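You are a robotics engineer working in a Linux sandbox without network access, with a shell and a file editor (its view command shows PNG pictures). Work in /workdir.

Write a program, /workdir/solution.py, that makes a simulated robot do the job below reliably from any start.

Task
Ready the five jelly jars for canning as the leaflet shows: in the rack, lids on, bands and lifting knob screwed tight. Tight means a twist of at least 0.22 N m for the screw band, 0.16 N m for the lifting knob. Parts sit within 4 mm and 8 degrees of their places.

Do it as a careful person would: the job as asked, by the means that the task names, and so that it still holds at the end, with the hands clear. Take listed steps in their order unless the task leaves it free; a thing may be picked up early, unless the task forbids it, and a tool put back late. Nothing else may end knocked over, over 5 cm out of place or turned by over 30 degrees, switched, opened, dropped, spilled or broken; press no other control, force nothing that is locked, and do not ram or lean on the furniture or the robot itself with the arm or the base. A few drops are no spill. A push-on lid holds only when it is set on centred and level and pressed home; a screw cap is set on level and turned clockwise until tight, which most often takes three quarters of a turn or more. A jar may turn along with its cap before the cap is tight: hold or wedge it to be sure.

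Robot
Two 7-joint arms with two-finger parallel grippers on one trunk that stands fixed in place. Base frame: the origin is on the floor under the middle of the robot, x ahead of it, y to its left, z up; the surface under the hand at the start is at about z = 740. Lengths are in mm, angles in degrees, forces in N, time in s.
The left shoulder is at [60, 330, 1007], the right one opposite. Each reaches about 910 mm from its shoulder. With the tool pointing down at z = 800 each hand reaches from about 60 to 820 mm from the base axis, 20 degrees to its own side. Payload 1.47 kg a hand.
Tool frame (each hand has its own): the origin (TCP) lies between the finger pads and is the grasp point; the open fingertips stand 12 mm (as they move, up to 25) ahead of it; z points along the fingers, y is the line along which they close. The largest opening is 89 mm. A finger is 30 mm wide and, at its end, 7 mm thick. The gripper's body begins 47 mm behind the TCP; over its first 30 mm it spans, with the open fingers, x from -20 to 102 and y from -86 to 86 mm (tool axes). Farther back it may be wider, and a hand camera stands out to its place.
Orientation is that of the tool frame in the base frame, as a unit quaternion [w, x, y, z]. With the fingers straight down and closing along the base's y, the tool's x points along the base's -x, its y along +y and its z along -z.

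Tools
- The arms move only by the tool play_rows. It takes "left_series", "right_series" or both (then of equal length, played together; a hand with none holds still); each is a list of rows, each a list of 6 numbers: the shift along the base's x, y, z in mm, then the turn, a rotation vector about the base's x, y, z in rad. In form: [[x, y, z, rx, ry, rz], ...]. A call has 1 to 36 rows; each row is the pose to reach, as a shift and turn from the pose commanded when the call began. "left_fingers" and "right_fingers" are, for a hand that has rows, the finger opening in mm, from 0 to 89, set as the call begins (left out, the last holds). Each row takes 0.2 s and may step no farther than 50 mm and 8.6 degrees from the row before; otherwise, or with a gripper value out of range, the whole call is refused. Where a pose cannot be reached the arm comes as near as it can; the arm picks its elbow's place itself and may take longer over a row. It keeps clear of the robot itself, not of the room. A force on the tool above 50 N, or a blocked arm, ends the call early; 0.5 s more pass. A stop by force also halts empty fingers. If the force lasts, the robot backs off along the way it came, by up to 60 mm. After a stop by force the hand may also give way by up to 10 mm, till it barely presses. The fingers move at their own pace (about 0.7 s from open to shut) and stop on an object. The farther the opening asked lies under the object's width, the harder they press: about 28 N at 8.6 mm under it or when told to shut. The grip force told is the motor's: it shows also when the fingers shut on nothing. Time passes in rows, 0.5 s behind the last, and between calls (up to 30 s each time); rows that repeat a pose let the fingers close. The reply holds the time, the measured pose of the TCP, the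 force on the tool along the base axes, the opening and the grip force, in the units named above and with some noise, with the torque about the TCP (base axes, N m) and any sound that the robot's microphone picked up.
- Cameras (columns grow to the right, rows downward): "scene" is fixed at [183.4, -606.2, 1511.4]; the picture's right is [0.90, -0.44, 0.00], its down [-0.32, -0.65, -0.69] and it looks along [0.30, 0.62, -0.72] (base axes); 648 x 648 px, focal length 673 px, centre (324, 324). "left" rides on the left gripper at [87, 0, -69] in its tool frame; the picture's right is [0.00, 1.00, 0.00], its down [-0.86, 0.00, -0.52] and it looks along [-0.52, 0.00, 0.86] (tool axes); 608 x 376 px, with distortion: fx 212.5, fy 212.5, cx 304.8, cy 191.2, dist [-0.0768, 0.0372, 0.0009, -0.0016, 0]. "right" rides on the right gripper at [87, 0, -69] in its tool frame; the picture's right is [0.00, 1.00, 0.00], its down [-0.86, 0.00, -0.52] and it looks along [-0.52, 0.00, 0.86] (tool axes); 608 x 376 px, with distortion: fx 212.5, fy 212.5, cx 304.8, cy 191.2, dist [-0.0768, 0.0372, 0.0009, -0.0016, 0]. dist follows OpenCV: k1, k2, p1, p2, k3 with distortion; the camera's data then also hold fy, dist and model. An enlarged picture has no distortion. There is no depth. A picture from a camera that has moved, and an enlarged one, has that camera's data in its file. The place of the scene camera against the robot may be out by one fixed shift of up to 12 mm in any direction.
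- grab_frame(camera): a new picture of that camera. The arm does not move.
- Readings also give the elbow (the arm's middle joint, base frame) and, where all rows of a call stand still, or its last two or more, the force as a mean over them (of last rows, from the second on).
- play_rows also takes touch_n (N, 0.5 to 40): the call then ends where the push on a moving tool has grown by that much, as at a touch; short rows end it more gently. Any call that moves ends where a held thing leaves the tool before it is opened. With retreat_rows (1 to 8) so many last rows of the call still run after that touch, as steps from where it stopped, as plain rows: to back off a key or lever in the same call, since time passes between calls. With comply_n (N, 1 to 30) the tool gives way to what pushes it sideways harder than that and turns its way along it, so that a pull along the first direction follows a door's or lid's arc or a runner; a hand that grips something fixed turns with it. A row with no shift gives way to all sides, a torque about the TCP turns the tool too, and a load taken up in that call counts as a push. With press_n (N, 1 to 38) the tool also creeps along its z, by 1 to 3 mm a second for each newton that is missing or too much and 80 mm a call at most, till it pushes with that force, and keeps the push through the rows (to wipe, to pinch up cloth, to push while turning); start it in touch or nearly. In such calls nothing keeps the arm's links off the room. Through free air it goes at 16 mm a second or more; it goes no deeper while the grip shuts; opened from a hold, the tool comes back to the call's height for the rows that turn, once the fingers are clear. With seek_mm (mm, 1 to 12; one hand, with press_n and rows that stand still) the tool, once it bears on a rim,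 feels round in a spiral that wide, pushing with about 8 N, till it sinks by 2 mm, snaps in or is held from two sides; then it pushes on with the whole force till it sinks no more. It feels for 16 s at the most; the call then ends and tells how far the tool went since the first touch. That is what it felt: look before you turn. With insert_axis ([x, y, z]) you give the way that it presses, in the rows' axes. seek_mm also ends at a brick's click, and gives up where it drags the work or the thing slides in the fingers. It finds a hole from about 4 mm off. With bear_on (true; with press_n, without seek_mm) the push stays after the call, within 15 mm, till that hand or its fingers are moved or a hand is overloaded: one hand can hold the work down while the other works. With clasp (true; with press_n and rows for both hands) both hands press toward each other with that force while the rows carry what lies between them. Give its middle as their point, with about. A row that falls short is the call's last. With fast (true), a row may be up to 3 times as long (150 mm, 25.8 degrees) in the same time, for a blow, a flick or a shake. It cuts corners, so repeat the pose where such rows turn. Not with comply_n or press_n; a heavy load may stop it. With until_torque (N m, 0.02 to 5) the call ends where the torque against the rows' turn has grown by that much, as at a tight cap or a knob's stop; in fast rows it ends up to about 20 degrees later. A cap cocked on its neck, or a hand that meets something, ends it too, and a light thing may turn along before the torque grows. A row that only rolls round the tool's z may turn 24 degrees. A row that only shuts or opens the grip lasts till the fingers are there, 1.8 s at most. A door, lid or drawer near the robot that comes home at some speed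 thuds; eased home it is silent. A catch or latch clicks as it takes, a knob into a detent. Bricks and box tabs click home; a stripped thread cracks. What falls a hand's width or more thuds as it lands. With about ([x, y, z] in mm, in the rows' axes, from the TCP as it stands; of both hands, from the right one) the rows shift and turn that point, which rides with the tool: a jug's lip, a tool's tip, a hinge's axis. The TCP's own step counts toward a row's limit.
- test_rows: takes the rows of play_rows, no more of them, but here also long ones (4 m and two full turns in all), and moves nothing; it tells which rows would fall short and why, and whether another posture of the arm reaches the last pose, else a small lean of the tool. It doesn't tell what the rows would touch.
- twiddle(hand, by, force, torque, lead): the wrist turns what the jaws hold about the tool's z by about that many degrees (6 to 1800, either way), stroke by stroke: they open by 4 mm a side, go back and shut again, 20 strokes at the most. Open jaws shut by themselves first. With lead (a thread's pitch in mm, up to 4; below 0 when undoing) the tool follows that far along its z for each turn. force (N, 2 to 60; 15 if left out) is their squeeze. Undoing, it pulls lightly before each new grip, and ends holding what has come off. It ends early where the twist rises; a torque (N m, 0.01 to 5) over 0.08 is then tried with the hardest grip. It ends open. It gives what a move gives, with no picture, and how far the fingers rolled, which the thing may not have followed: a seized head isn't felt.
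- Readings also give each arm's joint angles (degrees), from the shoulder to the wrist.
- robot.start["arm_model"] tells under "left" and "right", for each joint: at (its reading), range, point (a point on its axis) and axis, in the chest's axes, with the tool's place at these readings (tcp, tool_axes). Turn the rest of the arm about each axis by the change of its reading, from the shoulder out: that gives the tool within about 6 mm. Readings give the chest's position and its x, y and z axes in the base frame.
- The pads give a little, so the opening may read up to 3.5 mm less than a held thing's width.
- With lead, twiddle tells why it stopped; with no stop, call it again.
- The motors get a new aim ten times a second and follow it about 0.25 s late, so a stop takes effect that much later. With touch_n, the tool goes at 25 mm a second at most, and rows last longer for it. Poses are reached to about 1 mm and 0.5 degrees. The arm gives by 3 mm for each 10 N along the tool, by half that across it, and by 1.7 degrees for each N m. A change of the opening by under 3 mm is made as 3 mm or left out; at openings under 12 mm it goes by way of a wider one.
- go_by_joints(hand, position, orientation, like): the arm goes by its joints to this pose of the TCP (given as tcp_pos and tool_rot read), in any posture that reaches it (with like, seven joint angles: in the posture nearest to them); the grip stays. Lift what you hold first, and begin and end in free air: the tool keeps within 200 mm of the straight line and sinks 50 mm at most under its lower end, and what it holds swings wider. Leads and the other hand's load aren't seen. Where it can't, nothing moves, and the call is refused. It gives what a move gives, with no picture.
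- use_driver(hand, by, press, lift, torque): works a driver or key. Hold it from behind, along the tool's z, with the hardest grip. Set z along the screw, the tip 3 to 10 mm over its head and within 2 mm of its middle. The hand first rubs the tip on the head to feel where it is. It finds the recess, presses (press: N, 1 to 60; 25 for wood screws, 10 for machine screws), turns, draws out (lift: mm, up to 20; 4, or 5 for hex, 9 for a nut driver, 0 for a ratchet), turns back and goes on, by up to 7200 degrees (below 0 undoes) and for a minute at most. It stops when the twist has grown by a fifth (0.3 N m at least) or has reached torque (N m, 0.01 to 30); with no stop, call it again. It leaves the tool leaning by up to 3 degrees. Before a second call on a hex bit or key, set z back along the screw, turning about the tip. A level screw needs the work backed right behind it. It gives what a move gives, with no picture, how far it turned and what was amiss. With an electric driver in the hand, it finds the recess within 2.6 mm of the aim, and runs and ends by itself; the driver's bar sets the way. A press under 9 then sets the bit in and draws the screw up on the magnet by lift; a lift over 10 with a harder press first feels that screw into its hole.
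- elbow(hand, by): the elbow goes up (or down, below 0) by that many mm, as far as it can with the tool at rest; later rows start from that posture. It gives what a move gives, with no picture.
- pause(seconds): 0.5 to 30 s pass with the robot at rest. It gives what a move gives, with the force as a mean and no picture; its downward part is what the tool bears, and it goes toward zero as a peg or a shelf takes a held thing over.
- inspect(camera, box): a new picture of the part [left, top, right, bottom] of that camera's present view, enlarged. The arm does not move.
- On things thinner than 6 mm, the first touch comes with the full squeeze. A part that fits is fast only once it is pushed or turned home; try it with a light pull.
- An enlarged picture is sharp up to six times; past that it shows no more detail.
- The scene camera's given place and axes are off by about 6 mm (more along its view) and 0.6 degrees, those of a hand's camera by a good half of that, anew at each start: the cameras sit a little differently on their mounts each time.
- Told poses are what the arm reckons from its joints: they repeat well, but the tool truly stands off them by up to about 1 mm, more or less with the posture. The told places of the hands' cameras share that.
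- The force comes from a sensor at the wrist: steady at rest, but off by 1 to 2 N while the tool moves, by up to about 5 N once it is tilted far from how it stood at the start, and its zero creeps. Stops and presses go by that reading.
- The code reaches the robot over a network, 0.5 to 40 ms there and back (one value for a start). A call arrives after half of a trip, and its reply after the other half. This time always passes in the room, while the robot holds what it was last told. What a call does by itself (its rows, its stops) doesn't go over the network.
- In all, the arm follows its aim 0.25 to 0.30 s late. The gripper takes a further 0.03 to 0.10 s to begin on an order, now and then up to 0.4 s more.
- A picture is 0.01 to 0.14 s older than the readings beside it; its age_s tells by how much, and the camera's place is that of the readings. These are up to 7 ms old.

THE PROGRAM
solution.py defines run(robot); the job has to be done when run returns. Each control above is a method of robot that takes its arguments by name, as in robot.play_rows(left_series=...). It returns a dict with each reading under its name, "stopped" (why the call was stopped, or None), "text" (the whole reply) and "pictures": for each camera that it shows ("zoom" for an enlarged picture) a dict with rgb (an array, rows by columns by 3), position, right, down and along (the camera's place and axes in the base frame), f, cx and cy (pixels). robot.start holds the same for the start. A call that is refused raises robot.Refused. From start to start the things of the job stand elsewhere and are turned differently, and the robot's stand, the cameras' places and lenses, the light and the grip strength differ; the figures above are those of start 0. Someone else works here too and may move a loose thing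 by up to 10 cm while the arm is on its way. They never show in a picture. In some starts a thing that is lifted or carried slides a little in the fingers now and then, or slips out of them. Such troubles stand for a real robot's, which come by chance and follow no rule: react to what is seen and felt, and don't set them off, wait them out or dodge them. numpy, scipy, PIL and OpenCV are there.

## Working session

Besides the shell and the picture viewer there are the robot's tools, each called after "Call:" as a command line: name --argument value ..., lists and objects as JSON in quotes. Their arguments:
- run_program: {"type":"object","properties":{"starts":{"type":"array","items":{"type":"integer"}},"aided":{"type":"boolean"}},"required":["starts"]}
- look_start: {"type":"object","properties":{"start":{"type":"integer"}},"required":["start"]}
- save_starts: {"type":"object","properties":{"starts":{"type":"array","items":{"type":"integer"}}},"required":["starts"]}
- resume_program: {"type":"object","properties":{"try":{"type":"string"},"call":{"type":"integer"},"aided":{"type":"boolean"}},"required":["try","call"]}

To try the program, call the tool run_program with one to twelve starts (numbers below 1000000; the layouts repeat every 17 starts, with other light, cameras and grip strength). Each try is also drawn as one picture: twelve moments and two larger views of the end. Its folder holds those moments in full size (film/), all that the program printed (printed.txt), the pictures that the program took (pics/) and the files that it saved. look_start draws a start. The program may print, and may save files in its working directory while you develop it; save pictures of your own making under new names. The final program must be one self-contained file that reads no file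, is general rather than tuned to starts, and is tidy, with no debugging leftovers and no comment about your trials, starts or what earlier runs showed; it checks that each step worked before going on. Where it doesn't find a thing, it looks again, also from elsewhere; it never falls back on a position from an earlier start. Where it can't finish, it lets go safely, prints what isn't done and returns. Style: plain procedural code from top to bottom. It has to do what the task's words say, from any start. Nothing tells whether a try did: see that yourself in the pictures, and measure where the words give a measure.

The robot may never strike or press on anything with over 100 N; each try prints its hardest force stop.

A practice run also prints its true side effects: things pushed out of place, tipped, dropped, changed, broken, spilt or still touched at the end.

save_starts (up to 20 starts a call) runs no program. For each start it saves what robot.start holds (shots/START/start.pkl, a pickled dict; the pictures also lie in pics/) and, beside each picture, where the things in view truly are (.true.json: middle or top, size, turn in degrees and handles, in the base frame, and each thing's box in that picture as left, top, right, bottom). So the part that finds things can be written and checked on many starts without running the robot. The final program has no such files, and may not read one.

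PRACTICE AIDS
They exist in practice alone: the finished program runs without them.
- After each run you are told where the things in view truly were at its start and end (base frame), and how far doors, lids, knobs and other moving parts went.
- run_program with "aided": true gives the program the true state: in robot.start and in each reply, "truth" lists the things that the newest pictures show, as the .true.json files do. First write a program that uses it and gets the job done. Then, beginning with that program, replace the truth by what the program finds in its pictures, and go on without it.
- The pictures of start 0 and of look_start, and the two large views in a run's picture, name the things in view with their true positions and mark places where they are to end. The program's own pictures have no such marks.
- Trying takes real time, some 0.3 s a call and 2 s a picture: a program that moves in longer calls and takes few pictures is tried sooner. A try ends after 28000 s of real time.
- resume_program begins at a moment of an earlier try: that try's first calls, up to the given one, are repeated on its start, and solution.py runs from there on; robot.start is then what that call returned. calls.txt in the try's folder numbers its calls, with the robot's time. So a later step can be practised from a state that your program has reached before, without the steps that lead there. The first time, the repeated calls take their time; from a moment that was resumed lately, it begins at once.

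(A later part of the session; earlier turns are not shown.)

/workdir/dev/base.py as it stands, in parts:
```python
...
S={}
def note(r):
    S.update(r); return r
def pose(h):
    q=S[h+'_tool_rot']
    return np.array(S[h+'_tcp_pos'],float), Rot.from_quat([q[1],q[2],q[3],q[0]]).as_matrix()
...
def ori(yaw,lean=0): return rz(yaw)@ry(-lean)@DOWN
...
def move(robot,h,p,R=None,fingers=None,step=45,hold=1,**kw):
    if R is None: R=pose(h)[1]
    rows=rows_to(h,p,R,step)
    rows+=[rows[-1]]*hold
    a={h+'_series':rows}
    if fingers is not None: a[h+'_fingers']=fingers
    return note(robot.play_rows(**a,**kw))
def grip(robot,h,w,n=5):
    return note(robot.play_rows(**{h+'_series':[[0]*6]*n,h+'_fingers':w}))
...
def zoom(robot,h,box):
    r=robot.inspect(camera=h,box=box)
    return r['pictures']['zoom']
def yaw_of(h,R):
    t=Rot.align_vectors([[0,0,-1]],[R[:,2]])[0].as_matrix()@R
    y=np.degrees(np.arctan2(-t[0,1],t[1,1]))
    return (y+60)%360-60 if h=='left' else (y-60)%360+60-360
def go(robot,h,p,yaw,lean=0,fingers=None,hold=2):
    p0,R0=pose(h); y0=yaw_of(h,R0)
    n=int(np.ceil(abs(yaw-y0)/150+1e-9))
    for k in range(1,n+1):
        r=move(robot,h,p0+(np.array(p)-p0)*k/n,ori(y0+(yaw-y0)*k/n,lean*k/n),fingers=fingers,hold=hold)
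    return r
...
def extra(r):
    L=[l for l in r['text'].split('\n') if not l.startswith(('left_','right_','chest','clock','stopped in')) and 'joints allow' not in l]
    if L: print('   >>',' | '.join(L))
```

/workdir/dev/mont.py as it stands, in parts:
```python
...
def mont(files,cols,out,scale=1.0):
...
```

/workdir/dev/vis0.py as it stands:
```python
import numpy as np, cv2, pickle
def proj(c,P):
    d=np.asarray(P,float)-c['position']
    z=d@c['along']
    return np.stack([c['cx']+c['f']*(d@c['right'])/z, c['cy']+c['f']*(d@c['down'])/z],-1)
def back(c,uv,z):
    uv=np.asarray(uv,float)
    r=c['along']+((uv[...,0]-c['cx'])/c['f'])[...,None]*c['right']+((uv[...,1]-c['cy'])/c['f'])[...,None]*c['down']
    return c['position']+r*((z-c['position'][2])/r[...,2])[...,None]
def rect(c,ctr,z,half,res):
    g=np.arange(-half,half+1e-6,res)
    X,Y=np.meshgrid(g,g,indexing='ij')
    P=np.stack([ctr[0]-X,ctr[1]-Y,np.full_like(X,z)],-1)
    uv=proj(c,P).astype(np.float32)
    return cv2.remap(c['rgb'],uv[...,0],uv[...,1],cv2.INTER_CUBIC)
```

Call:
resume_program --try "runs/006_start4" --call 57 --aided true

```text
start 4: the program ran to its end; ended at 138 s after 19 calls; force stops 0; side effects: jelly band0 is still touched; picture: runs/007_start4/film.png
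truly, at the start (base frame, mm): canner rack middle [560.0, 40.0, 799.0], turned -90.0 degrees; plum jelly jar middle [530.0, 398.0, 783.0], turned -90.0 degrees; flat jar lid middle [547.0, -146.0, 763.0], turned -100.0 degrees; plum jelly jar middle [530.0, 310.0, 783.0], turned -90.0 degrees; flat jar lid middle [531.0, -233.0, 763.0], turned -100.0 degrees; plum jelly jar middle [541.0, 492.0, 776.0], turned -43.0 degrees; flat jar lid middle [515.0, -319.0, 763.0], turned -100.0 degrees; plum jelly jar middle [420.0, 337.0, 783.0], turned 50.0 degrees; flat jar lid middle [633.0, -162.0, 763.0], turned -100.0 degrees; plum jelly jar middle [649.0, 200.0, 783.0], turned 153.0 degrees; flat jar lid middle [617.0, -249.0, 763.0], turned -100.0 degrees; screw band middle [406.0, -23.0, 748.0], turned -179.0 degrees; screw band middle [385.0, -206.0, 752.0], turned 46.0 degrees; screw band middle [588.0, -367.0, 755.0], turned 77.0 degrees; screw band middle [554.0, 212.0, 755.0], turned -60.0 degrees; screw band middle [674.0, 350.0, 752.0], turned 51.0 degrees
truly, at the end (base frame, mm): canner rack middle [560.0, 39.0, 800.0], turned -90.0 degrees; plum jelly jar middle [530.0, 398.0, 783.0], turned -90.0 degrees; flat jar lid middle [503.0, 82.0, 818.0], turned 6.0 degrees; plum jelly jar middle [503.0, 82.0, 782.0], turned 0.0 degrees; flat jar lid middle [531.0, -233.0, 763.0], turned -100.0 degrees; plum jelly jar middle [541.0, 492.0, 776.0], turned -43.0 degrees; flat jar lid middle [515.0, -319.0, 763.0], turned -100.0 degrees; plum jelly jar middle [420.0, 337.0, 783.0], turned 50.0 degrees; flat jar lid middle [633.0, -162.0, 763.0], turned -100.0 degrees; plum jelly jar middle [649.0, 200.0, 783.0], turned 153.0 degrees; flat jar lid middle [617.0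, -249.0, 763.0], turned -100.0 degrees; screw band middle [503.0, 82.0, 816.0], turned -119.0 degrees; screw band middle [385.0, -206.0, 752.0], turned 46.0 degrees; screw band middle [588.0, -367.0, 755.0], turned 77.0 degrees; screw band middle [554.0, 212.0, 755.0], turned -60.0 degrees; screw band middle [674.0, 350.0, 752.0], turned 51.0 degrees
ap 57.6 28.4 stop 
band set t 112.8 p [502.9  81.3 834.9] z [-0.001 -0.002 -1.   ] yaw -30.1 F [0.1, 0.7, 0.0] T [-0.04, -0.09, 0.01] gap 57.6 27.5 stop stopped in row 17 (right hand): the force on the tool changed by as much as was asked; the
     flat jar lid [501.0, 81.0, 818.0] yaw 17.0 tilt 0 [815.0, 821.0]
     plum jelly jar [502.0, 82.0, 782.0] yaw 11.0 tilt 0 [746.0, 818.0]
     screw band [502.0, 82.0, 820.0] yaw -119.0 tilt 0 [812.0, 828.0]
turn t 115.0 p [502.7  81.2 834.2] z [-0.     0.003 -1.   ] yaw -89.8 F [-2.2, -0.8, 7.6] T [-0.18, 0.09, 0.03] gap 57.6 27.8 stop 
     flat jar lid [502.0, 82.0, 818.0] yaw 8.0 tilt 0 [815.0, 820.0]
     plum jelly jar [503.0, 82.0, 782.0] yaw 2.0 tilt 0 [746.0, 818.0]
     screw band [503.0, 82.0, 819.0] yaw -179.0 tilt 0 [812.0, 827.0]
turn t 117.2 p [502.   81.6 833.8] z [ 0.003  0.005 -1.   ] yaw -149.7 F [-2.6, -1.1, 8.9] T [-0.13, 0.05, 0.04] gap 57.6 28.5 stop 
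     flat jar lid [502.0, 82.0, 818.0] yaw 8.0 tilt 0 [815.0, 820.0]
     plum jelly jar [503.0, 82.0, 782.0] yaw 2.0 tilt 0 [746.0, 818.0]
     screw band [503.0, 82.0, 819.0] yaw 121.0 tilt 0 [811.0, 826.0]
turn t 119.4 p [501.9  82.  833. ] z [ 0.002  0.001 -1.   ] yaw 150.3 F [-1.4, 1.1, 8.1] T [-0.24, 0.1, 0.02] gap 57.6 27.8 stop 
     flat jar lid [502.0, 82.0, 818.0] yaw 8.0 tilt 0 [815.0, 821.0]
     plum jelly jar [503.0, 82.0, 782.0] yaw 2.0 tilt 0 [746.0, 818.0]
     screw band [502.0, 82.0, 818.0] yaw 61.0 tilt 0 [810.0, 826.0]
turn t 121.6 p [502.6  82.2 832.3] z [ 0.003  0.006 -1.   ] yaw 90.3 F [-1.4, 0.9, 7.9] T [-0.13, 0.09, 0.02] gap 57.6 28.2 stop 
     flat jar lid [502.0, 82.0, 818.0] yaw 8.0 tilt 0 [815.0, 821.0]
     plum jelly jar [503.0, 82.0, 782.0] yaw 2.0 tilt 0 [746.0, 818.0]
     screw band [503.0, 82.0, 817.0] yaw 2.0 tilt 0 [810.0, 825.0]
turn t 135.3 p [503.   82.6 831.8] z [ 0.003 -0.001 -1.   ] yaw -119.9 F [-3.8, -2.9, 7.7] T [-0.17, 0.09, 0.03] gap 57.3 27.4 stop 
     flat jar lid [503.0, 82.0, 818.0] yaw 6.0 tilt 0 [815.0, 821.0]
     plum jelly jar [503.0, 82.0, 782.0] yaw 0.0 tilt 0 [746.0, 818.0]
     screw band [503.0, 82.0, 817.0] yaw -59.0 tilt 0 [809.0, 825.0]
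turn t 137.5 p [503.2  82.5 831. ] z [ 0.002 -0.004 -1.   ] yaw -179.9 F [-2.6, -2.4, 7.0] T [-0.18, 0.05, 0.02] gap 57.3 28.3 stop 
     flat jar lid [503.0, 82.0, 818.0] yaw 6.0 tilt 0 [815.0, 821.0]
     plum jelly jar [503.0, 82.0, 782.0] yaw 0.0 tilt 0 [746.0, 818.0]
     screw band [503.0, 82.0, 816.0] yaw -119.0 tilt 0 [808.0, 824.0]
```

```bash
cd /workdir; tail -3 runs/007_start4/calls.txt
cat dev/base.py - > solution.py <<'E'
def short(robot,h,cup):
    r=robot.grab_frame(camera=h)
    return ' '.join(f"{t['name'][-4:]}:{t['centre'][2]:.0f}/{t['yaw']:.0f}" for t in r['truth'] if np.hypot(t['centre'][0]-cup[0],t['centre'][1]-cup[1])<20 or 'rack' in t['name'])
def run(robot):
    note(robot.start)
    h='right'; cup=(502,81)
    for k in range(11):
        rows=[[0,0,0,0,0,-np.radians(4)*(j+1)] for j in range(4)]
        r=note(robot.play_rows(right_series=rows+[rows[-1]]*2,press_n=8,until_torque=0.35)); extra(r)
        p,R=pose(h); print(round(yaw_of(h,R)),p[2],S[h+'_ft_force'],S[h+'_torque'],S['stopped'],short(robot,h,cup))
        if S['stopped']: break
E
```

```text
74 135.3 s grab_frame
75 137.5 s play_rows
76 137.5 s grab_frame
```

Call:
resume_program --try "runs/007_start4" --call 75 --aided true

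```text
start 4: the program ran to its end; ended at 157 s after 22 calls; force stops 0; side effects: jelly band0 is still touched; picture: runs/008_start4/film.png
truly, at the start (base frame, mm): canner rack middle [560.0, 40.0, 799.0], turned -90.0 degrees; plum jelly jar middle [530.0, 398.0, 783.0], turned -90.0 degrees; flat jar lid middle [547.0, -146.0, 763.0], turned -100.0 degrees; plum jelly jar middle [530.0, 310.0, 783.0], turned -90.0 degrees; flat jar lid middle [531.0, -233.0, 763.0], turned -100.0 degrees; plum jelly jar middle [541.0, 492.0, 776.0], turned -43.0 degrees; flat jar lid middle [515.0, -319.0, 763.0], turned -100.0 degrees; plum jelly jar middle [420.0, 337.0, 783.0], turned 50.0 degrees; flat jar lid middle [633.0, -162.0, 763.0], turned -100.0 degrees; plum jelly jar middle [649.0, 200.0, 783.0], turned 153.0 degrees; flat jar lid middle [617.0, -249.0, 763.0], turned -100.0 degrees; screw band middle [406.0, -23.0, 748.0], turned -179.0 degrees; screw band middle [385.0, -206.0, 752.0], turned 46.0 degrees; screw band middle [588.0, -367.0, 755.0], turned 77.0 degrees; screw band middle [554.0, 212.0, 755.0], turned -60.0 degrees; screw band middle [674.0, 350.0, 752.0], turned 51.0 degrees
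truly, at the end (base frame, mm): canner rack middle [561.0, 40.0, 800.0], turned -90.0 degrees; plum jelly jar middle [530.0, 398.0, 783.0], turned -90.0 degrees; flat jar lid middle [504.0, 82.0, 818.0], turned -62.0 degrees; plum jelly jar middle [504.0, 82.0, 782.0], turned -68.0 degrees; flat jar lid middle [531.0, -233.0, 763.0], turned -100.0 degrees; plum jelly jar middle [541.0, 492.0, 776.0], turned -43.0 degrees; flat jar lid middle [515.0, -319.0, 763.0], turned -100.0 degrees; plum jelly jar middle [420.0, 337.0, 783.0], turned 50.0 degrees; flat jar lid middle [633.0, -162.0, 763.0], turned -100.0 degrees; plum jelly jar middle [649.0, 200.0, 783.0], turned 153.0 degrees; flat jar lid middle [617.0, -249.0, 763.0], turned -100.0 degrees; screw band middle [504.0, 82.0, 815.0], turned 70.0 degrees; screw band middle [385.0, -206.0, 752.0], turned 46.0 degrees; screw band middle [588.0, -367.0, 755.0], turned 77.0 degrees; screw band middle [554.0, 212.0, 755.0], turned -60.0 degrees; screw band middle [674.0, 350.0, 752.0], turned 51.0 degrees
-196 830.4 [-3.1, -2.9, 8.7] [-0.21, 0.12, 0.02] None rack:800/-90  lid:818/5  jar:782/0 band:816/-135
-212 830.2 [-3.4, -2.6, 8.4] [-0.22, 0.11, 0.02] None rack:800/-90  lid:818/5  jar:782/0 band:816/-151
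-228 830.4 [-3.3, -2.3, 8.5] [-0.21, 0.13, 0.02] None rack:800/-90  lid:818/5  jar:782/0 band:816/-167
-244 830.1 [-2.2, -1.9, 7.1] [-0.2, 0.13, 0.02] None rack:800/-90  lid:818/5  jar:782/-1 band:815/177
-260 829.9 [-3.0, -2.4, 8.8] [-0.22, 0.13, 0.03] None rack:800/-90  lid:818/5  jar:782/-1 band:815/161
-276 829.9 [-4.0, -2.5, 7.4] [-0.15, 0.09, 0.02] None rack:800/-90  lid:818/4  jar:782/-1 band:815/145
-292 829.5 [-4.0, -1.5, 8.1] [-0.09, 0.01, 0.04] None rack:800/-90  lid:818/-4  jar:782/-9 band:815/129
52 829.5 [-4.9, -1.0, 7.6] [-0.15, 0.05, 0.05] None rack:800/-90  lid:818/-19  jar:782/-25 band:815/113
36 829.5 [-4.0, -1.3, 8.4] [-0.18, 0.0, 0.06] None rack:800/-90  lid:818/-36  jar:782/-41 band:815/97
20 829.6 [-2.4, 0.4, 6.6] [-0.19, 0.04, 0.05] None rack:800/-90  lid:818/-52  jar:782/-57 band:815/81
   >> right hand out of reach, approached as far as the arm can: row 3 (row 3: joint 7 at its end (1 is at the shoulder); short by 0.0 mm and 2.0 degrees)
10 829.6 [-1.6, 0.6, 6.6] [-0.11, 0.05, 0.03] None rack:800/-90  lid:818/-62  jar:782/-68 band:815/70
```

```bash
cd /workdir; tail -3 runs/008_start4/calls.txt
cat >> dev/base.py <<'E'
def short(robot,h,cup):
    r=robot.grab_frame(camera=h)
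    return ' '.join(f"{t['name'][-4:].strip()}:{t['centre'][0]:.0f},{t['centre'][1]:.0f},{t['centre'][2]:.0f}/{t['yaw']:.0f}/t{t['tilt']}" for t in r['truth'] if (np.hypot(t['centre'][0]-cup[0],t['centre'][1]-cup[1])<20 or 'rack' in t['name']) and 'lid' not in t['name'])
def brief(tag,h,more=''):
    p,R=pose(h); print(tag,round(yaw_of(h,R),1),p,R[:2,2].round(3),S[h+'_ft_force'],S[h+'_torque'],S[h+'_finger_gap'],(S['stopped'] or '')[30:70],more)
E
cat dev/base.py - > solution.py <<'E'
def run(robot):
    note(robot.start)
    h='right'; cup=(503,82)
    grip(robot,h,68); move(robot,h,[503,82,831],ori(-340)); go(robot,h,[503,82,830.5],-100); grip(robot,h,0,6)
    brief('regrip',h,short(robot,h,cup))
    for f in (20,35):
        rows=[[0,0,0,0,0,-np.radians(3)*(j+1)] for j in range(5)]
        r=note(robot.play_rows(right_series=[[0]*6]*4+rows+[rows[-1]]*2,press_n=f,until_torque=0.4)); extra(r)
        brief('press%d'%f,h,short(robot,h,cup))
    for d in (2,1,1,1,1):
        rows=[[.8*d,-.6*d,0,0,0,-np.radians(3)*(j)] for j in range(6)]
        r=note(robot.play_rows(right_series=[rows[0]]*4+rows+[rows[-1]]*2,press_n=35,until_torque=0.4)); extra(r)
        brief('side',h,short(robot,h,cup))
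        if S['stopped']: break
E
```

```text
95 155.5 s grab_frame
96 156.7 s play_rows
97 156.7 s grab_frame
```

Call:
resume_program --try "runs/008_start4" --call 96 --aided true

```text
start 4: the program ran to its end; ended at 176 s after 19 calls; force stops 0; side effects: jelly rack is still touched; jelly band0 is still touched; jelly jar1 is still touched; picture: runs/009_start4/film.png
truly, at the start (base frame, mm): canner rack middle [560.0, 40.0, 799.0], turned -90.0 degrees; plum jelly jar middle [530.0, 398.0, 783.0], turned -90.0 degrees; flat jar lid middle [547.0, -146.0, 763.0], turned -100.0 degrees; plum jelly jar middle [530.0, 310.0, 783.0], turned -90.0 degrees; flat jar lid middle [531.0, -233.0, 763.0], turned -100.0 degrees; plum jelly jar middle [541.0, 492.0, 776.0], turned -43.0 degrees; flat jar lid middle [515.0, -319.0, 763.0], turned -100.0 degrees; plum jelly jar middle [420.0, 337.0, 783.0], turned 50.0 degrees; flat jar lid middle [633.0, -162.0, 763.0], turned -100.0 degrees; plum jelly jar middle [649.0, 200.0, 783.0], turned 153.0 degrees; flat jar lid middle [617.0, -249.0, 763.0], turned -100.0 degrees; screw band middle [406.0, -23.0, 748.0], turned -179.0 degrees; screw band middle [385.0, -206.0, 752.0], turned 46.0 degrees; screw band middle [588.0, -367.0, 755.0], turned 77.0 degrees; screw band middle [554.0, 212.0, 755.0], turned -60.0 degrees; screw band middle [674.0, 350.0, 752.0], turned 51.0 degrees
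truly, at the end (base frame, mm): canner rack middle [562.0, 39.0, 800.0], turned -90.0 degrees; plum jelly jar middle [530.0, 398.0, 783.0], turned -90.0 degrees; flat jar lid middle [505.0, 83.0, 818.0], turned -66.0 degrees; plum jelly jar middle [504.0, 83.0, 782.0], turned -72.0 degrees; flat jar lid middle [531.0, -233.0, 763.0], turned -100.0 degrees; plum jelly jar middle [541.0, 492.0, 776.0], turned -43.0 degrees; flat jar lid middle [515.0, -319.0, 763.0], turned -100.0 degrees; plum jelly jar middle [420.0, 337.0, 783.0], turned 50.0 degrees; flat jar lid middle [633.0, -162.0, 763.0], turned -100.0 degrees; plum jelly jar middle [649.0, 200.0, 783.0], turned 153.0 degrees; flat jar lid middle [617.0, -249.0, 763.0], turned -100.0 degrees; screw band middle [505.0, 83.0, 815.0], turned 66.0 degrees; screw band middle [385.0, -206.0, 752.0], turned 46.0 degrees; screw band middle [588.0, -367.0, 755.0], turned 77.0 degrees; screw band middle [554.0, 212.0, 755.0], turned -60.0 degrees; screw band middle [674.0, 350.0, 752.0], turned 51.0 degrees
regrip 10.3 [502.3  83.  827.1] [-0.002 -0.002] [-0.2, 0.5, -0.6] [-0.08, -0.05, -0.01] 57.0  rack:562,39,800/-90/t0 jar:504,83,782/-68/t0 band:504,83,815/70/t0
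   >> right hand out of reach, approached as far as the arm can: row 5 (row 5: joint 7 at its end (1 is at the shoulder); short by 0.0 mm and 3.0 degrees)
press20 10.4 [502.5  83.3 826.3] [0.008 0.001] [-6.7, -2.1, 18.8] [-0.09, 0.03, 0.09] 57.0  rack:562,39,800/-90/t0 jar:504,84,782/-69/t0 band:504,84,815/69/t0
   >> right hand out of reach, approached as far as the arm can: row 5 (row 5: joint 7 at its end (1 is at the shoulder); short by 0.0 mm and 3.0 degrees)
press35 10.3 [504.3  83.4 804.7] [0.012 0.005] [-0.4, 1.2, 15.6] [-0.09, -0.05, -0.01] 56.0  rack:562,39,800/-90/t0 jar:504,83,782/-71/t0 band:504,83,815/66/t0
   >> right hand out of reach, approached as far as the arm can: row 6 (row 6: joint 7 at its end (1 is at the shoulder); short by 0.0 mm and 3.0 degrees)
side 9.9 [505.6  83.2 790.1] [0.016 0.003] [-4.6, -0.4, 27.7] [-0.17, 0.06, -0.02] 55.7  rack:562,39,800/-90/t0 jar:504,83,782/-72/t0 band:504,83,815/66/t0
   >> right hand out of reach, approached as far as the arm can: row 6 (row 6: joint 7 at its end (1 is at the shoulder); short by 0.0 mm and 3.0 degrees)
side 9.9 [505.7  83.2 790. ] [0.012 0.001] [-9.0, -0.2, 35.8] [-0.26, 0.22, -0.09] 55.7  rack:562,39,800/-90/t0 jar:504,83,782/-72/t0 band:504,83,815/66/t0
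   >> right hand out of reach, approached as far as the arm can: row 6 (row 6: joint 7 at its end (1 is at the shoulder); short by 0.0 mm and 3.0 degrees)
side 9.9 [506.   83.1 790.2] [0.006 0.003] [-5.9, 2.9, 33.9] [-0.49, 0.36, 0.13] 54.4  rack:562,39,800/-90/t0 jar:504,83,782/-72/t0 band:505,83,815/66/t0
   >> right hand out of reach, approached as far as the arm can: row 6 (row 6: joint 7 at its end (1 is at the shoulder); short by 0.0 mm and 3.0 degrees)
side 9.9 [506.   83.1 790.2] [0.006 0.003] [-8.4, 2.7, 34.4] [-0.52, 0.34, 0.08] 54.4  rack:562,39,800/-90/t0 jar:504,83,782/-72/t0 band:505,83,815/66/t0
   >> right hand out of reach, approached as far as the arm can: row 6 (row 6: joint 7 at its end (1 is at the shoulder); short by 0.0 mm and 3.0 degrees)
side 9.9 [506.   83.1 790.2] [0.004 0.002] [-9.3, 4.1, 34.5] [-0.53, 0.34, 0.02] 54.4  rack:562,39,800/-90/t0 jar:504,83,782/-72/t0 band:505,83,815/66/t0
```

```bash
cd /workdir; python3 - <<'E'
s=open('dev/base.py').read()
s=s.replace("    return (y+60)%360-60 if h=='left' else (y-60)%360+60-360","    g=(160+S[h+'_joint angles'][6])*(1 if h=='left' else -1)\n    return (y-g+180)%360-180+g")
open('dev/base.py','w').write(s)
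E
cat dev/base.py - > solution.py <<'E'
def run(robot):
    note(robot.start)
    h='right'; cup=(503,82)
    grip(robot,h,68); go(robot,h,[503.5,82,830.5],-100); grip(robot,h,0,6)
    brief('regrip',h,short(robot,h,cup))
    note(robot.pause(seconds=1)); brief('rest',h)
    for k in range(7):
        rows=[[0,0,0,*(Rot.from_euler('z',-2*j,degrees=True)*Rot.from_euler('x',1.0*(k>0),degrees=True)).as_rotvec()] for j in range(6)]
        r=note(robot.play_rows(right_series=[rows[0]]*2+rows+[rows[-1]]*2,press_n=10,until_torque=0.4,about=[0,0,-65])); extra(r)
        brief('tilt',h,short(robot,h,cup))
        if S['stopped']: break
E
```

```text
(no output)
```

Call:
resume_program --try "runs/008_start4" --call 96 --aided true

```text
start 4: the program ran to its end; ended at 189 s after 20 calls; force stops 0; side effects: jelly band0 is still touched; picture: runs/010_start4/film.png
truly, at the start (base frame, mm): canner rack middle [560.0, 40.0, 799.0], turned -90.0 degrees; plum jelly jar middle [530.0, 398.0, 783.0], turned -90.0 degrees; flat jar lid middle [547.0, -146.0, 763.0], turned -100.0 degrees; plum jelly jar middle [530.0, 310.0, 783.0], turned -90.0 degrees; flat jar lid middle [531.0, -233.0, 763.0], turned -100.0 degrees; plum jelly jar middle [541.0, 492.0, 776.0], turned -43.0 degrees; flat jar lid middle [515.0, -319.0, 763.0], turned -100.0 degrees; plum jelly jar middle [420.0, 337.0, 783.0], turned 50.0 degrees; flat jar lid middle [633.0, -162.0, 763.0], turned -100.0 degrees; plum jelly jar middle [649.0, 200.0, 783.0], turned 153.0 degrees; flat jar lid middle [617.0, -249.0, 763.0], turned -100.0 degrees; screw band middle [406.0, -23.0, 748.0], turned -179.0 degrees; screw band middle [385.0, -206.0, 752.0], turned 46.0 degrees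; screw band middle [588.0, -367.0, 755.0], turned 77.0 degrees; screw band middle [554.0, 212.0, 755.0], turned -60.0 degrees; screw band middle [674.0, 350.0, 752.0], turned 51.0 degrees
truly, at the end (base frame, mm): canner rack middle [562.0, 39.0, 800.0], turned -90.0 degrees; plum jelly jar middle [530.0, 398.0, 783.0], turned -90.0 degrees; flat jar lid middle [504.0, 78.0, 819.0], turned -133.0 degrees; plum jelly jar middle [504.0, 81.0, 784.0], turned -138.0 degrees; flat jar lid middle [531.0, -233.0, 763.0], turned -100.0 degrees; plum jelly jar middle [541.0, 492.0, 776.0], turned -43.0 degrees; flat jar lid middle [515.0, -319.0, 763.0], turned -100.0 degrees; plum jelly jar middle [420.0, 337.0, 783.0], turned 50.0 degrees; flat jar lid middle [633.0, -162.0, 763.0], turned -100.0 degrees; plum jelly jar middle [649.0, 200.0, 783.0], turned 153.0 degrees; flat jar lid middle [617.0, -249.0, 763.0], turned -100.0 degrees; screw band middle [504.0, 78.0, 817.0], turned 0.0 degrees; screw band middle [385.0, -206.0, 752.0], turned 46.0 degrees; screw band middle [588.0, -367.0, 755.0], turned 77.0 degrees; screw band middle [554.0, 212.0, 755.0], turned -60.0 degrees; screw band middle [674.0, 350.0, 752.0], turned 51.0 degrees
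regrip -99.8 [503.9  81.4 830.4] [-0.003  0.   ] [0.0, 0.5, -0.5] [-0.09, -0.03, 0.0] 57.0  rack:562,39,800/-90/t0 jar:504,82,782/-68/t0 band:504,82,815/70/t0
rest -99.8 [503.9  81.4 830.4] [-0.003  0.   ] [0.2, 0.5, -0.6] [-0.09, 0.0, 0.0] 57.0  
tilt -109.6 [504.1  82.7 830.2] [-0.001  0.002] [-3.9, -0.8, 10.2] [-0.19, 0.12, 0.07] 57.0  rack:562,39,800/-90/t0 jar:504,84,782/-78/t0 band:504,84,815/60/t0
tilt -119.4 [504.   81.6 830.4] [0.013 0.021] [-2.3, 0.0, 9.2] [-0.2, -0.02, 0.04] 56.3  rack:562,39,800/-90/t0 jar:504,83,782/-88/t0 band:504,83,815/50/t0
tilt -129.6 [504.   80.7 830.4] [0.019 0.035] [-2.1, 0.3, 10.0] [-0.35, -0.08, 0.06] 56.3  rack:562,39,800/-90/t0 jar:504,82,782/-98/t1 band:505,82,815/40/t1
tilt -139.3 [504.2  79.8 831. ] [0.023 0.053] [-1.3, 1.8, 9.3] [-0.26, -0.11, 0.04] 56.3  rack:562,39,800/-90/t0 jar:504,82,783/-108/t2 band:505,81,816/30/t2
tilt -149.6 [504.   78.9 831.1] [0.034 0.059] [-2.2, 0.2, 11.0] [-0.36, -0.04, 0.04] 56.3  rack:562,39,800/-90/t0 jar:505,81,783/-118/t2 band:505,80,816/20/t2
tilt -159.6 [503.4  77.6 831.5] [0.045 0.077] [-2.2, 1.6, 10.2] [-0.23, 0.01, 0.04] 56.3  rack:562,39,800/-90/t0 jar:504,81,783/-128/t3 band:505,79,816/10/t3
tilt -169.7 [502.8  76.6 831.5] [0.061 0.084] [-2.6, 1.8, 9.8] [-0.23, 0.11, 0.06] 56.3  rack:562,39,800/-90/t0 jar:504,81,784/-138/t4 band:504,78,817/0/t4
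```

```bash
cd /workdir; 
cat dev/base.py - > solution.py <<'E'
def run(robot):
    note(robot.start)
    h='right'; cup=(503,82)
    grip(robot,h,68); go(robot,h,[503.5,82,830.5],-100); grip(robot,h,0,6)
    brief('regrip',h,short(robot,h,cup))
    for k in range(12):
        R=pose(h)[1]; t=(4 if k==0 else 1)
        ax=R[:,0]*np.radians(t)
        a=-70*np.array([0,0,1.])
        rows=[[0,0,0,*(Rot.from_rotvec(ax)*Rot.from_rotvec(R[:,2]*np.radians(1.0*j))).as_rotvec()] for j in range(6)]
        r=note(robot.play_rows(right_series=[rows[0]]*2+rows+[rows[-1]]*2,press_n=8,until_torque=0.6,about=list(R[:,2]*70))); extra(r)
        R=pose(h)[1]
        brief('tilt',h,str((R.T@S[h+'_torque']).round(2))+short(robot,h,cup))
        if S['stopped']: break
    zoom(robot,h,[154,100,454,286])
E
```

```text
(no output)
```

Call:
resume_program --try "runs/008_start4" --call 96 --aided true

```text
start 4: the program ran to its end; ended at 185 s after 18 calls; force stops 0; side effects: jelly band0 is still touched; picture: runs/011_start4/film.png
truly, at the start (base frame, mm): canner rack middle [560.0, 40.0, 799.0], turned -90.0 degrees; plum jelly jar middle [530.0, 398.0, 783.0], turned -90.0 degrees; flat jar lid middle [547.0, -146.0, 763.0], turned -100.0 degrees; plum jelly jar middle [530.0, 310.0, 783.0], turned -90.0 degrees; flat jar lid middle [531.0, -233.0, 763.0], turned -100.0 degrees; plum jelly jar middle [541.0, 492.0, 776.0], turned -43.0 degrees; flat jar lid middle [515.0, -319.0, 763.0], turned -100.0 degrees; plum jelly jar middle [420.0, 337.0, 783.0], turned 50.0 degrees; flat jar lid middle [633.0, -162.0, 763.0], turned -100.0 degrees; plum jelly jar middle [649.0, 200.0, 783.0], turned 153.0 degrees; flat jar lid middle [617.0, -249.0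, 763.0], turned -100.0 degrees; screw band middle [406.0, -23.0, 748.0], turned -179.0 degrees; screw band middle [385.0, -206.0, 752.0], turned 46.0 degrees; screw band middle [588.0, -367.0, 755.0], turned 77.0 degrees; screw band middle [554.0, 212.0, 755.0], turned -60.0 degrees; screw band middle [674.0, 350.0, 752.0], turned 51.0 degrees
truly, at the end (base frame, mm): canner rack middle [563.0, 39.0, 800.0], turned -90.0 degrees; plum jelly jar middle [530.0, 398.0, 783.0], turned -90.0 degrees; flat jar lid middle [513.0, 81.0, 821.0], turned -89.0 degrees; plum jelly jar middle [508.0, 83.0, 785.0], turned -94.0 degrees; flat jar lid middle [531.0, -233.0, 763.0], turned -100.0 degrees; plum jelly jar middle [541.0, 492.0, 776.0], turned -43.0 degrees; flat jar lid middle [515.0, -319.0, 763.0], turned -100.0 degrees; plum jelly jar middle [420.0, 337.0, 783.0], turned 50.0 degrees; flat jar lid middle [633.0, -162.0, 763.0], turned -100.0 degrees; plum jelly jar middle [649.0, 200.0, 783.0], turned 153.0 degrees; flat jar lid middle [617.0, -249.0, 763.0], turned -100.0 degrees; screw band middle [512.0, 82.0, 818.0], turned 45.0 degrees; screw band middle [385.0, -206.0, 752.0], turned 46.0 degrees; screw band middle [588.0, -367.0, 755.0], turned 77.0 degrees; screw band middle [554.0, 212.0, 755.0], turned -60.0 degrees; screw band middle [674.0, 350.0, 752.0], turned 51.0 degrees
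regrip -99.8 [503.9  81.4 830.4] [-0.003  0.   ] [0.0, 0.5, -0.5] [-0.09, -0.03, 0.0] 57.0  rack:562,39,800/-90/t0 jar:504,82,782/-68/t0 band:504,82,815/70/t0
tilt -104.8 [508.3  81.7 831.8] [-0.065  0.016] [-3.9, -0.3, 9.0] [-0.16, -0.05, 0.05] 57.0  [-0.09 -0.14 -0.04]rack:562,39,800/-90/t0 jar:505,83,783/-73/t4 band:507,83,816/65/t4
tilt -109.6 [509.6  82.  832.1] [-0.085  0.016] [-3.9, -0.5, 8.6] [-0.19, 0.02, 0.04] 57.0  [-0.05 -0.19 -0.02]rack:562,39,800/-90/t0 jar:506,83,784/-78/t5 band:508,83,817/60/t5
tilt -114.7 [510.9  81.2 832.6] [-0.103  0.027] [-2.8, 0.6, 7.1] [-0.11, -0.03, 0.07] 57.0  [-0.07 -0.09 -0.06]rack:562,39,800/-90/t0 jar:506,83,784/-83/t6 band:509,82,817/55/t6
tilt -119.7 [512.1  80.6 832.9] [-0.119  0.03 ] [-3.4, -0.1, 8.5] [-0.15, 0.0, 0.07] 57.0  [-0.08 -0.14 -0.05]rack:562,39,800/-90/t0 jar:506,83,785/-88/t7 band:510,82,817/50/t7
tilt -124.7 [512.7  80.  833.1] [-0.128  0.043] [-2.9, 0.3, 6.9] [-0.12, 0.01, 0.06] 57.0  [-0.06 -0.11 -0.04]rack:562,39,800/-90/t0 jar:507,82,785/-93/t8 band:511,81,818/45/t8
tilt -125.3 [514.2  80.2 832.9] [-0.135  0.04 ] [-0.2, 0.2, -0.3] [-0.11, -0.09, 0.02] 56.3  the torque grew by the amount asked; th [-0.14 -0.04 -0.01]rack:563,39,800/-90/t0 jar:508,83,785/-94/t8 band:512,82,818/45/t8
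```

```bash
cd /workdir; tail -6 runs/011_start4/calls.txt
cat dev/base.py - > solution.py <<'E'
def run(robot):
    note(robot.start)
    h='right'; cup=(507,82)
    for k in range(12):
        R=pose(h)[1]; t=0.4
        ax=np.cross([0,0,1],-R[:,2]); ax*=np.radians(t)/np.linalg.norm(ax)
        rows=[[0,0,0,*(Rot.from_rotvec(ax)*Rot.from_rotvec(R[:,2]*np.radians(1.5*j))).as_rotvec()] for j in range(5)]
        r=note(robot.play_rows(right_series=rows+[rows[-1]]*3,press_n=8,about=list(R[:,2]*70))); extra(r)
        R=pose(h)[1]; T=R.T@S[h+'_torque']
        brief('t',h,str(T.round(2))+short(robot,h,cup))
        if S['stopped'] or T[2]<-.45: break
    zoom(robot,h,[154,100,454,286])
E
```

```text
109 179.9 s grab_frame
110 182.5 s play_rows
111 182.5 s grab_frame
112 184.5 s play_rows
113 184.5 s grab_frame
114 184.5 s inspect
```

Call:
resume_program --try "runs/011_start4" --call 110 --aided true

```text
start 4: the program ran to its end; ended at 209 s after 25 calls; force stops 0; side effects: jelly band0 is still touched; picture: runs/012_start4/film.png
truly, at the start (base frame, mm): canner rack middle [560.0, 40.0, 799.0], turned -90.0 degrees; plum jelly jar middle [530.0, 398.0, 783.0], turned -90.0 degrees; flat jar lid middle [547.0, -146.0, 763.0], turned -100.0 degrees; plum jelly jar middle [530.0, 310.0, 783.0], turned -90.0 degrees; flat jar lid middle [531.0, -233.0, 763.0], turned -100.0 degrees; plum jelly jar middle [541.0, 492.0, 776.0], turned -43.0 degrees; flat jar lid middle [515.0, -319.0, 763.0], turned -100.0 degrees; plum jelly jar middle [420.0, 337.0, 783.0], turned 50.0 degrees; flat jar lid middle [633.0, -162.0, 763.0], turned -100.0 degrees; plum jelly jar middle [649.0, 200.0, 783.0], turned 153.0 degrees; flat jar lid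 middle [617.0, -249.0, 763.0], turned -100.0 degrees; screw band middle [406.0, -23.0, 748.0], turned -179.0 degrees; screw band middle [385.0, -206.0, 752.0], turned 46.0 degrees; screw band middle [588.0, -367.0, 755.0], turned 77.0 degrees; screw band middle [554.0, 212.0, 755.0], turned -60.0 degrees; screw band middle [674.0, 350.0, 752.0], turned 51.0 degrees
truly, at the end (base frame, mm): canner rack middle [563.0, 38.0, 800.0], turned -91.0 degrees; plum jelly jar middle [530.0, 398.0, 783.0], turned -90.0 degrees; flat jar lid middle [518.0, 78.0, 822.0], turned -159.0 degrees; plum jelly jar middle [510.0, 81.0, 787.0], turned -164.0 degrees; flat jar lid middle [531.0, -233.0, 763.0], turned -100.0 degrees; plum jelly jar middle [541.0, 492.0, 776.0], turned -43.0 degrees; flat jar lid middle [515.0, -319.0, 763.0], turned -100.0 degrees; plum jelly jar middle [420.0, 337.0, 783.0], turned 50.0 degrees; flat jar lid middle [633.0, -162.0, 763.0], turned -100.0 degrees; plum jelly jar middle [649.0, 200.0, 783.0], turned 153.0 degrees; flat jar lid middle [617.0, -249.0, 763.0], turned -100.0 degrees; screw band middle [518.0, 78.0, 819.0], turned -27.0 degrees; screw band middle [385.0, -206.0, 752.0], turned 46.0 degrees; screw band middle [588.0, -367.0, 755.0], turned 77.0 degrees; screw band middle [554.0, 212.0, 755.0], turned -60.0 degrees; screw band middle [674.0, 350.0, 752.0], turned 51.0 degrees
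t -130.6 [513.6  79.9 833.2] [-0.136  0.043] [-3.6, 0.1, 8.8] [-0.1, 0.02, 0.07] 57.0  [-0.05 -0.1  -0.05]rack:562,39,800/-90/t0 jar:507,82,785/-99/t8 band:512,81,818/39/t8
t -136.3 [514.5  80.4 833.1] [-0.138  0.039] [-1.9, 2.3, 8.2] [-0.37, -0.22, 0.14] 56.3  [-0.43 -0.11 -0.1 ]rack:562,39,800/-90/t0 jar:508,83,785/-104/t9 band:512,82,818/34/t9
t -142.2 [515.7  80.7 833.3] [-0.141  0.036] [-0.3, 2.8, 7.9] [-0.65, -0.36, 0.32] 56.3  [-0.76 -0.15 -0.24]rack:563,38,800/-91/t0 jar:509,82,785/-110/t9 band:514,82,818/28/t9
t -148.7 [516.2  79.  833.2] [-0.146  0.054] [-0.1, 0.5, 7.7] [-0.1, -0.2, 0.04] 56.3  [-0.19  0.11 -0.04]rack:563,38,800/-91/t0 jar:509,82,786/-117/t9 band:514,80,818/21/t9
t -155.0 [517.1  78.7 833.5] [-0.158  0.057] [-1.0, -0.4, 8.3] [-0.12, -0.14, 0.04] 56.3  [-0.17  0.07 -0.03]rack:563,38,800/-91/t0 jar:509,82,786/-123/t10 band:515,80,818/15/t10
t -160.8 [517.5  78.3 833.6] [-0.16   0.062] [-0.6, 0.6, 9.4] [-0.08, -0.13, 0.01] 56.3  [-0.12  0.1  -0.01]rack:563,38,800/-91/t0 jar:510,82,786/-129/t10 band:515,80,818/9/t10
t -166.7 [518.   78.6 833.6] [-0.168  0.061] [-0.4, -0.2, 7.5] [-0.15, -0.19, 0.04] 56.3  [-0.19  0.15 -0.03]rack:563,38,800/-91/t0 jar:510,81,786/-134/t11 band:516,80,818/3/t11
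t -172.5 [518.6  77.8 833.8] [-0.18   0.066] [-1.6, -1.1, 9.7] [-0.2, -0.06, 0.07] 56.3  [-0.22  0.03 -0.04]rack:563,38,800/-91/t0 jar:510,81,786/-140/t12 band:516,79,819/-3/t12
t -178.6 [518.8  77.8 833.9] [-0.184  0.065] [-1.5, -1.1, 9.7] [-0.16, -0.09, 0.06] 56.3  [-0.17  0.08 -0.04]rack:563,38,800/-91/t0 jar:510,81,786/-146/t12 band:516,79,819/-9/t12
t -184.8 [519.4  77.5 833.8] [-0.19   0.072] [-0.1, 0.2, 7.8] [-0.13, -0.17, 0.08] 56.3  [-0.13  0.18 -0.07]rack:563,38,800/-91/t0 jar:510,81,786/-152/t12 band:517,79,819/-15/t12
t -190.8 [519.8  77.2 833.8] [-0.195  0.076] [-0.4, -0.5, 8.0] [-0.15, -0.1, 0.01] 56.3  [-0.13  0.13  0.01]rack:563,38,800/-91/t0 jar:510,81,787/-158/t13 band:517,79,819/-21/t13
t -196.4 [520.5  77.5 833.9] [-0.208  0.074] [-1.8, -0.3, 9.0] [-0.17, -0.03, 0.08] 56.3  [-0.17  0.08 -0.04]rack:563,38,800/-91/t0 jar:510,81,787/-164/t13 band:518,78,819/-27/t13
```

```bash
cd /workdir; 
cat dev/base.py - > solution.py <<'E'
def run(robot):
    note(robot.start)
    c=robot.start['pictures']['scene']
    go(robot,'right',[300,-300,900],-30)
    h='left'; out=[]
    P=np.array([520,60,950.])
    v=P+[0,0,100]-c['position']; v/=np.linalg.norm(v)
    z=np.array([0,0,-1.]); z-=v*(z@v); z/=np.linalg.norm(z)
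    for k,g in ((0,55),(1,55),(1,89)):
        if k==0: y=v; x=np.cross(y,z)
        else: x=-v; y=np.cross(z,x)
        R=np.stack([x,y,z],1)
        extra(move(robot,h,P,R,fingers=g,hold=4)); brief('',h)
        p,R=pose(h); d=p-100*R[:,2]-c['position']; u=c['cx']+c['f']*(d@c['right'])/(d@c['along']); w=c['cy']+c['f']*(d@c['down'])/(d@c['along'])
        out.append((zoom(robot,'scene',[int(u-130),max(0,int(w-130)),int(u+130),int(w+130)]),p,R))
    pickle.dump(out,open('g.pkl','wb'))
E
```

```text
(no output)
```

Call:
run_program --starts '[4]'

```text
start 4: the program ran to its end; ended at 11 s after 7 calls; force stops 0; side effects: none; picture: runs/013_start4/film.png
truly, at the start (base frame, mm): canner rack middle [560.0, 40.0, 799.0], turned -90.0 degrees; plum jelly jar middle [530.0, 398.0, 783.0], turned -90.0 degrees; flat jar lid middle [547.0, -146.0, 763.0], turned -100.0 degrees; plum jelly jar middle [530.0, 310.0, 783.0], turned -90.0 degrees; flat jar lid middle [531.0, -233.0, 763.0], turned -100.0 degrees; plum jelly jar middle [541.0, 492.0, 776.0], turned -43.0 degrees; flat jar lid middle [515.0, -319.0, 763.0], turned -100.0 degrees; plum jelly jar middle [420.0, 337.0, 783.0], turned 50.0 degrees; flat jar lid middle [633.0, -162.0, 763.0], turned -100.0 degrees; plum jelly jar middle [649.0, 200.0, 783.0], turned 153.0 degrees; flat jar lid middle [617.0, -249.0, 763.0], turned -100.0 degrees; screw band middle [406.0, -23.0, 748.0], turned -179.0 degrees; screw band middle [385.0, -206.0, 752.0], turned 46.0 degrees; screw band middle [588.0, -367.0, 755.0], turned 77.0 degrees; screw band middle [554.0, 212.0, 755.0], turned -60.0 degrees; screw band middle [674.0, 350.0, 752.0], turned 51.0 degrees
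truly, at the end (base frame, mm): canner rack middle [560.0, 40.0, 799.0], turned -90.0 degrees; plum jelly jar middle [530.0, 398.0, 783.0], turned -90.0 degrees; flat jar lid middle [547.0, -146.0, 763.0], turned -100.0 degrees; plum jelly jar middle [530.0, 310.0, 783.0], turned -90.0 degrees; flat jar lid middle [531.0, -233.0, 763.0], turned -100.0 degrees; plum jelly jar middle [541.0, 492.0, 776.0], turned -43.0 degrees; flat jar lid middle [515.0, -319.0, 763.0], turned -100.0 degrees; plum jelly jar middle [420.0, 337.0, 783.0], turned 50.0 degrees; flat jar lid middle [633.0, -162.0, 763.0], turned -100.0 degrees; plum jelly jar middle [649.0, 200.0, 783.0], turned 153.0 degrees; flat jar lid middle [617.0, -249.0, 763.0], turned -100.0 degrees; screw band middle [406.0, -23.0, 748.0], turned -179.0 degrees; screw band middle [385.0, -206.0, 752.0], turned 46.0 degrees; screw band middle [588.0, -367.0, 755.0], turned 77.0 degrees; screw band middle [554.0, 212.0, 755.0], turned -60.0 degrees; screw band middle [674.0, 350.0, 752.0], turned 51.0 degrees
 -14.2 [520.3  59.6 949.7] [-0.095 -0.379] [-0.5, 0.1, 0.2] [0.02, -0.05, 0.02] 54.7  
 75.6 [519.8  60.4 950.4] [-0.1  -0.38] [0.1, 0.0, -0.4] [-0.01, 0.02, -0.01] 54.7  
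 76.1 [520.5  59.6 949.7] [-0.096 -0.371] [-0.1, 0.4, -0.3] [-0.06, 0.01, 0.01] 89.0
```

```bash
cd /workdir; d=$(ls -d runs/*|tail -1); python3 - $d <<'E'
import sys; sys.path.insert(0,'dev')
from vis0 import *; from mont import mont
O=pickle.load(open(sys.argv[1]+'/g.pkl','rb')); ims=[]
for k,(c,p,R) in enumerate(O):
    a=np.arange(-120,120,.4); b=np.arange(-260,40,.4)
    A,B=np.meshgrid(a,b)
    P=p+A[...,None]*R[:,0 if k==0 else 1]+B[...,None]*R[:,2]
    uv=proj(c,P).astype(np.float32); im=cv2.remap(c['rgb'],uv[...,0],uv[...,1],cv2.INTER_CUBIC)[...,::-1]
    im=((im/255.)**.6*255).astype(np.uint8).copy()
    for x in range(-120,120,20):
        for y in range(-260,40,20): cv2.circle(im,(int((x+120)/.4),int((y+260)/.4)),2 if x and y else 3,(0,0,255) if x and y else (0,255,0),-1)
    ims.append(im)
mont(ims,3,'tmp/a.png')
E
```

```text
(no output)
```

View /workdir/tmp/a.png

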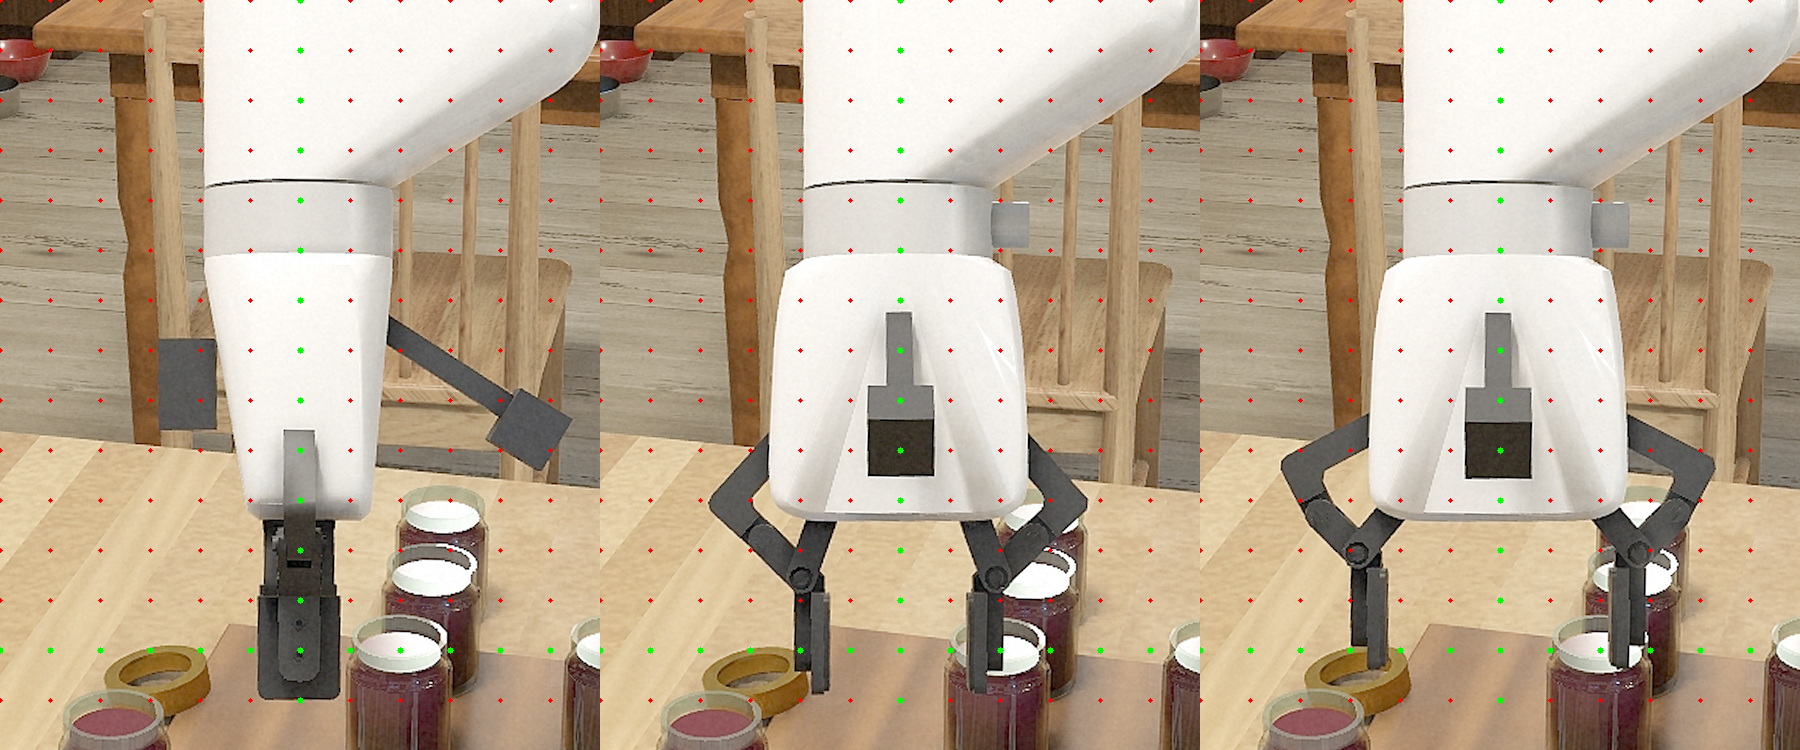

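```bash
cd /workdir; cat >> dev/base.py <<'E'
def fk(m,q):
    R=np.eye(3); t=np.zeros(3); pts=[]
    for a,p,ax,v in zip(m['at'],m['point'],m['axis'],q):
        p=np.array(p); pts.append(R@p+t+[0,0,1007])
        Q=Rot.from_rotvec(np.array(ax)*np.radians(v-a)).as_matrix()
        t=R@(p-Q@p)+t; R=R@Q
    return np.array(pts), R@m['tcp']+t+[0,0,1007]
E
cat dev/base.py - > solution.py <<'E'
def run(robot):
    note(robot.start)
    M=pickle.load(open('/workdir/shots/4/start.pkl','rb'))['arm_model'] if 0 else None
    h='right'; cup=np.array([503.5,82.])
    az=155; e=14
    grip(robot,h,68); go(robot,h,[*cup,830.5],az-360+8)
    d=np.array([np.cos(np.radians(az))*np.cos(np.radians(e)),np.sin(np.radians(az))*np.cos(np.radians(e)),np.sin(np.radians(e))])
    J=np.r_[cup,787]
    R=ori(az,-(90-e))
    print(R.round(2))
    g='left'
    extra(move(robot,g,J+d*120+[0,0,120],R,fingers=75)); print(S['left_joint angles'],S['left_elbow'])
    extra(move(robot,g,J+d*100,R)); print(S['left_joint angles'],S['left_elbow'],pose(g)[0])
    extra(move(robot,g,J+d*15,R,step=5,touch_n=6)); print(S['left_joint angles'],S['left_elbow'],pose(g)[0],J+d*15,S['stopped'],short(robot,h,cup))
    extra(grip(robot,g,40)); print(S['left_finger_gap'],S['left_ft_force'],S['left_torque'],short(robot,h,cup))
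    grip(robot,h,0,6); brief('grip',h,short(robot,h,cup))
    zoom(robot,'scene',[240,130,440,330]); zoom(robot,'left',[64,40,544,338])
    for k in range(8):
        rows=[[0,0,0,0,0,-np.radians(1.0)*(j+1)] for j in range(2)]
        r=note(robot.play_rows(right_series=rows+[rows[-1]]*3)); extra(r)
        brief('t',h,str(S['left_torque'])+short(robot,h,cup))
        if S['right_torque'][2]>.45: break
E
```

```text
(no output)
```

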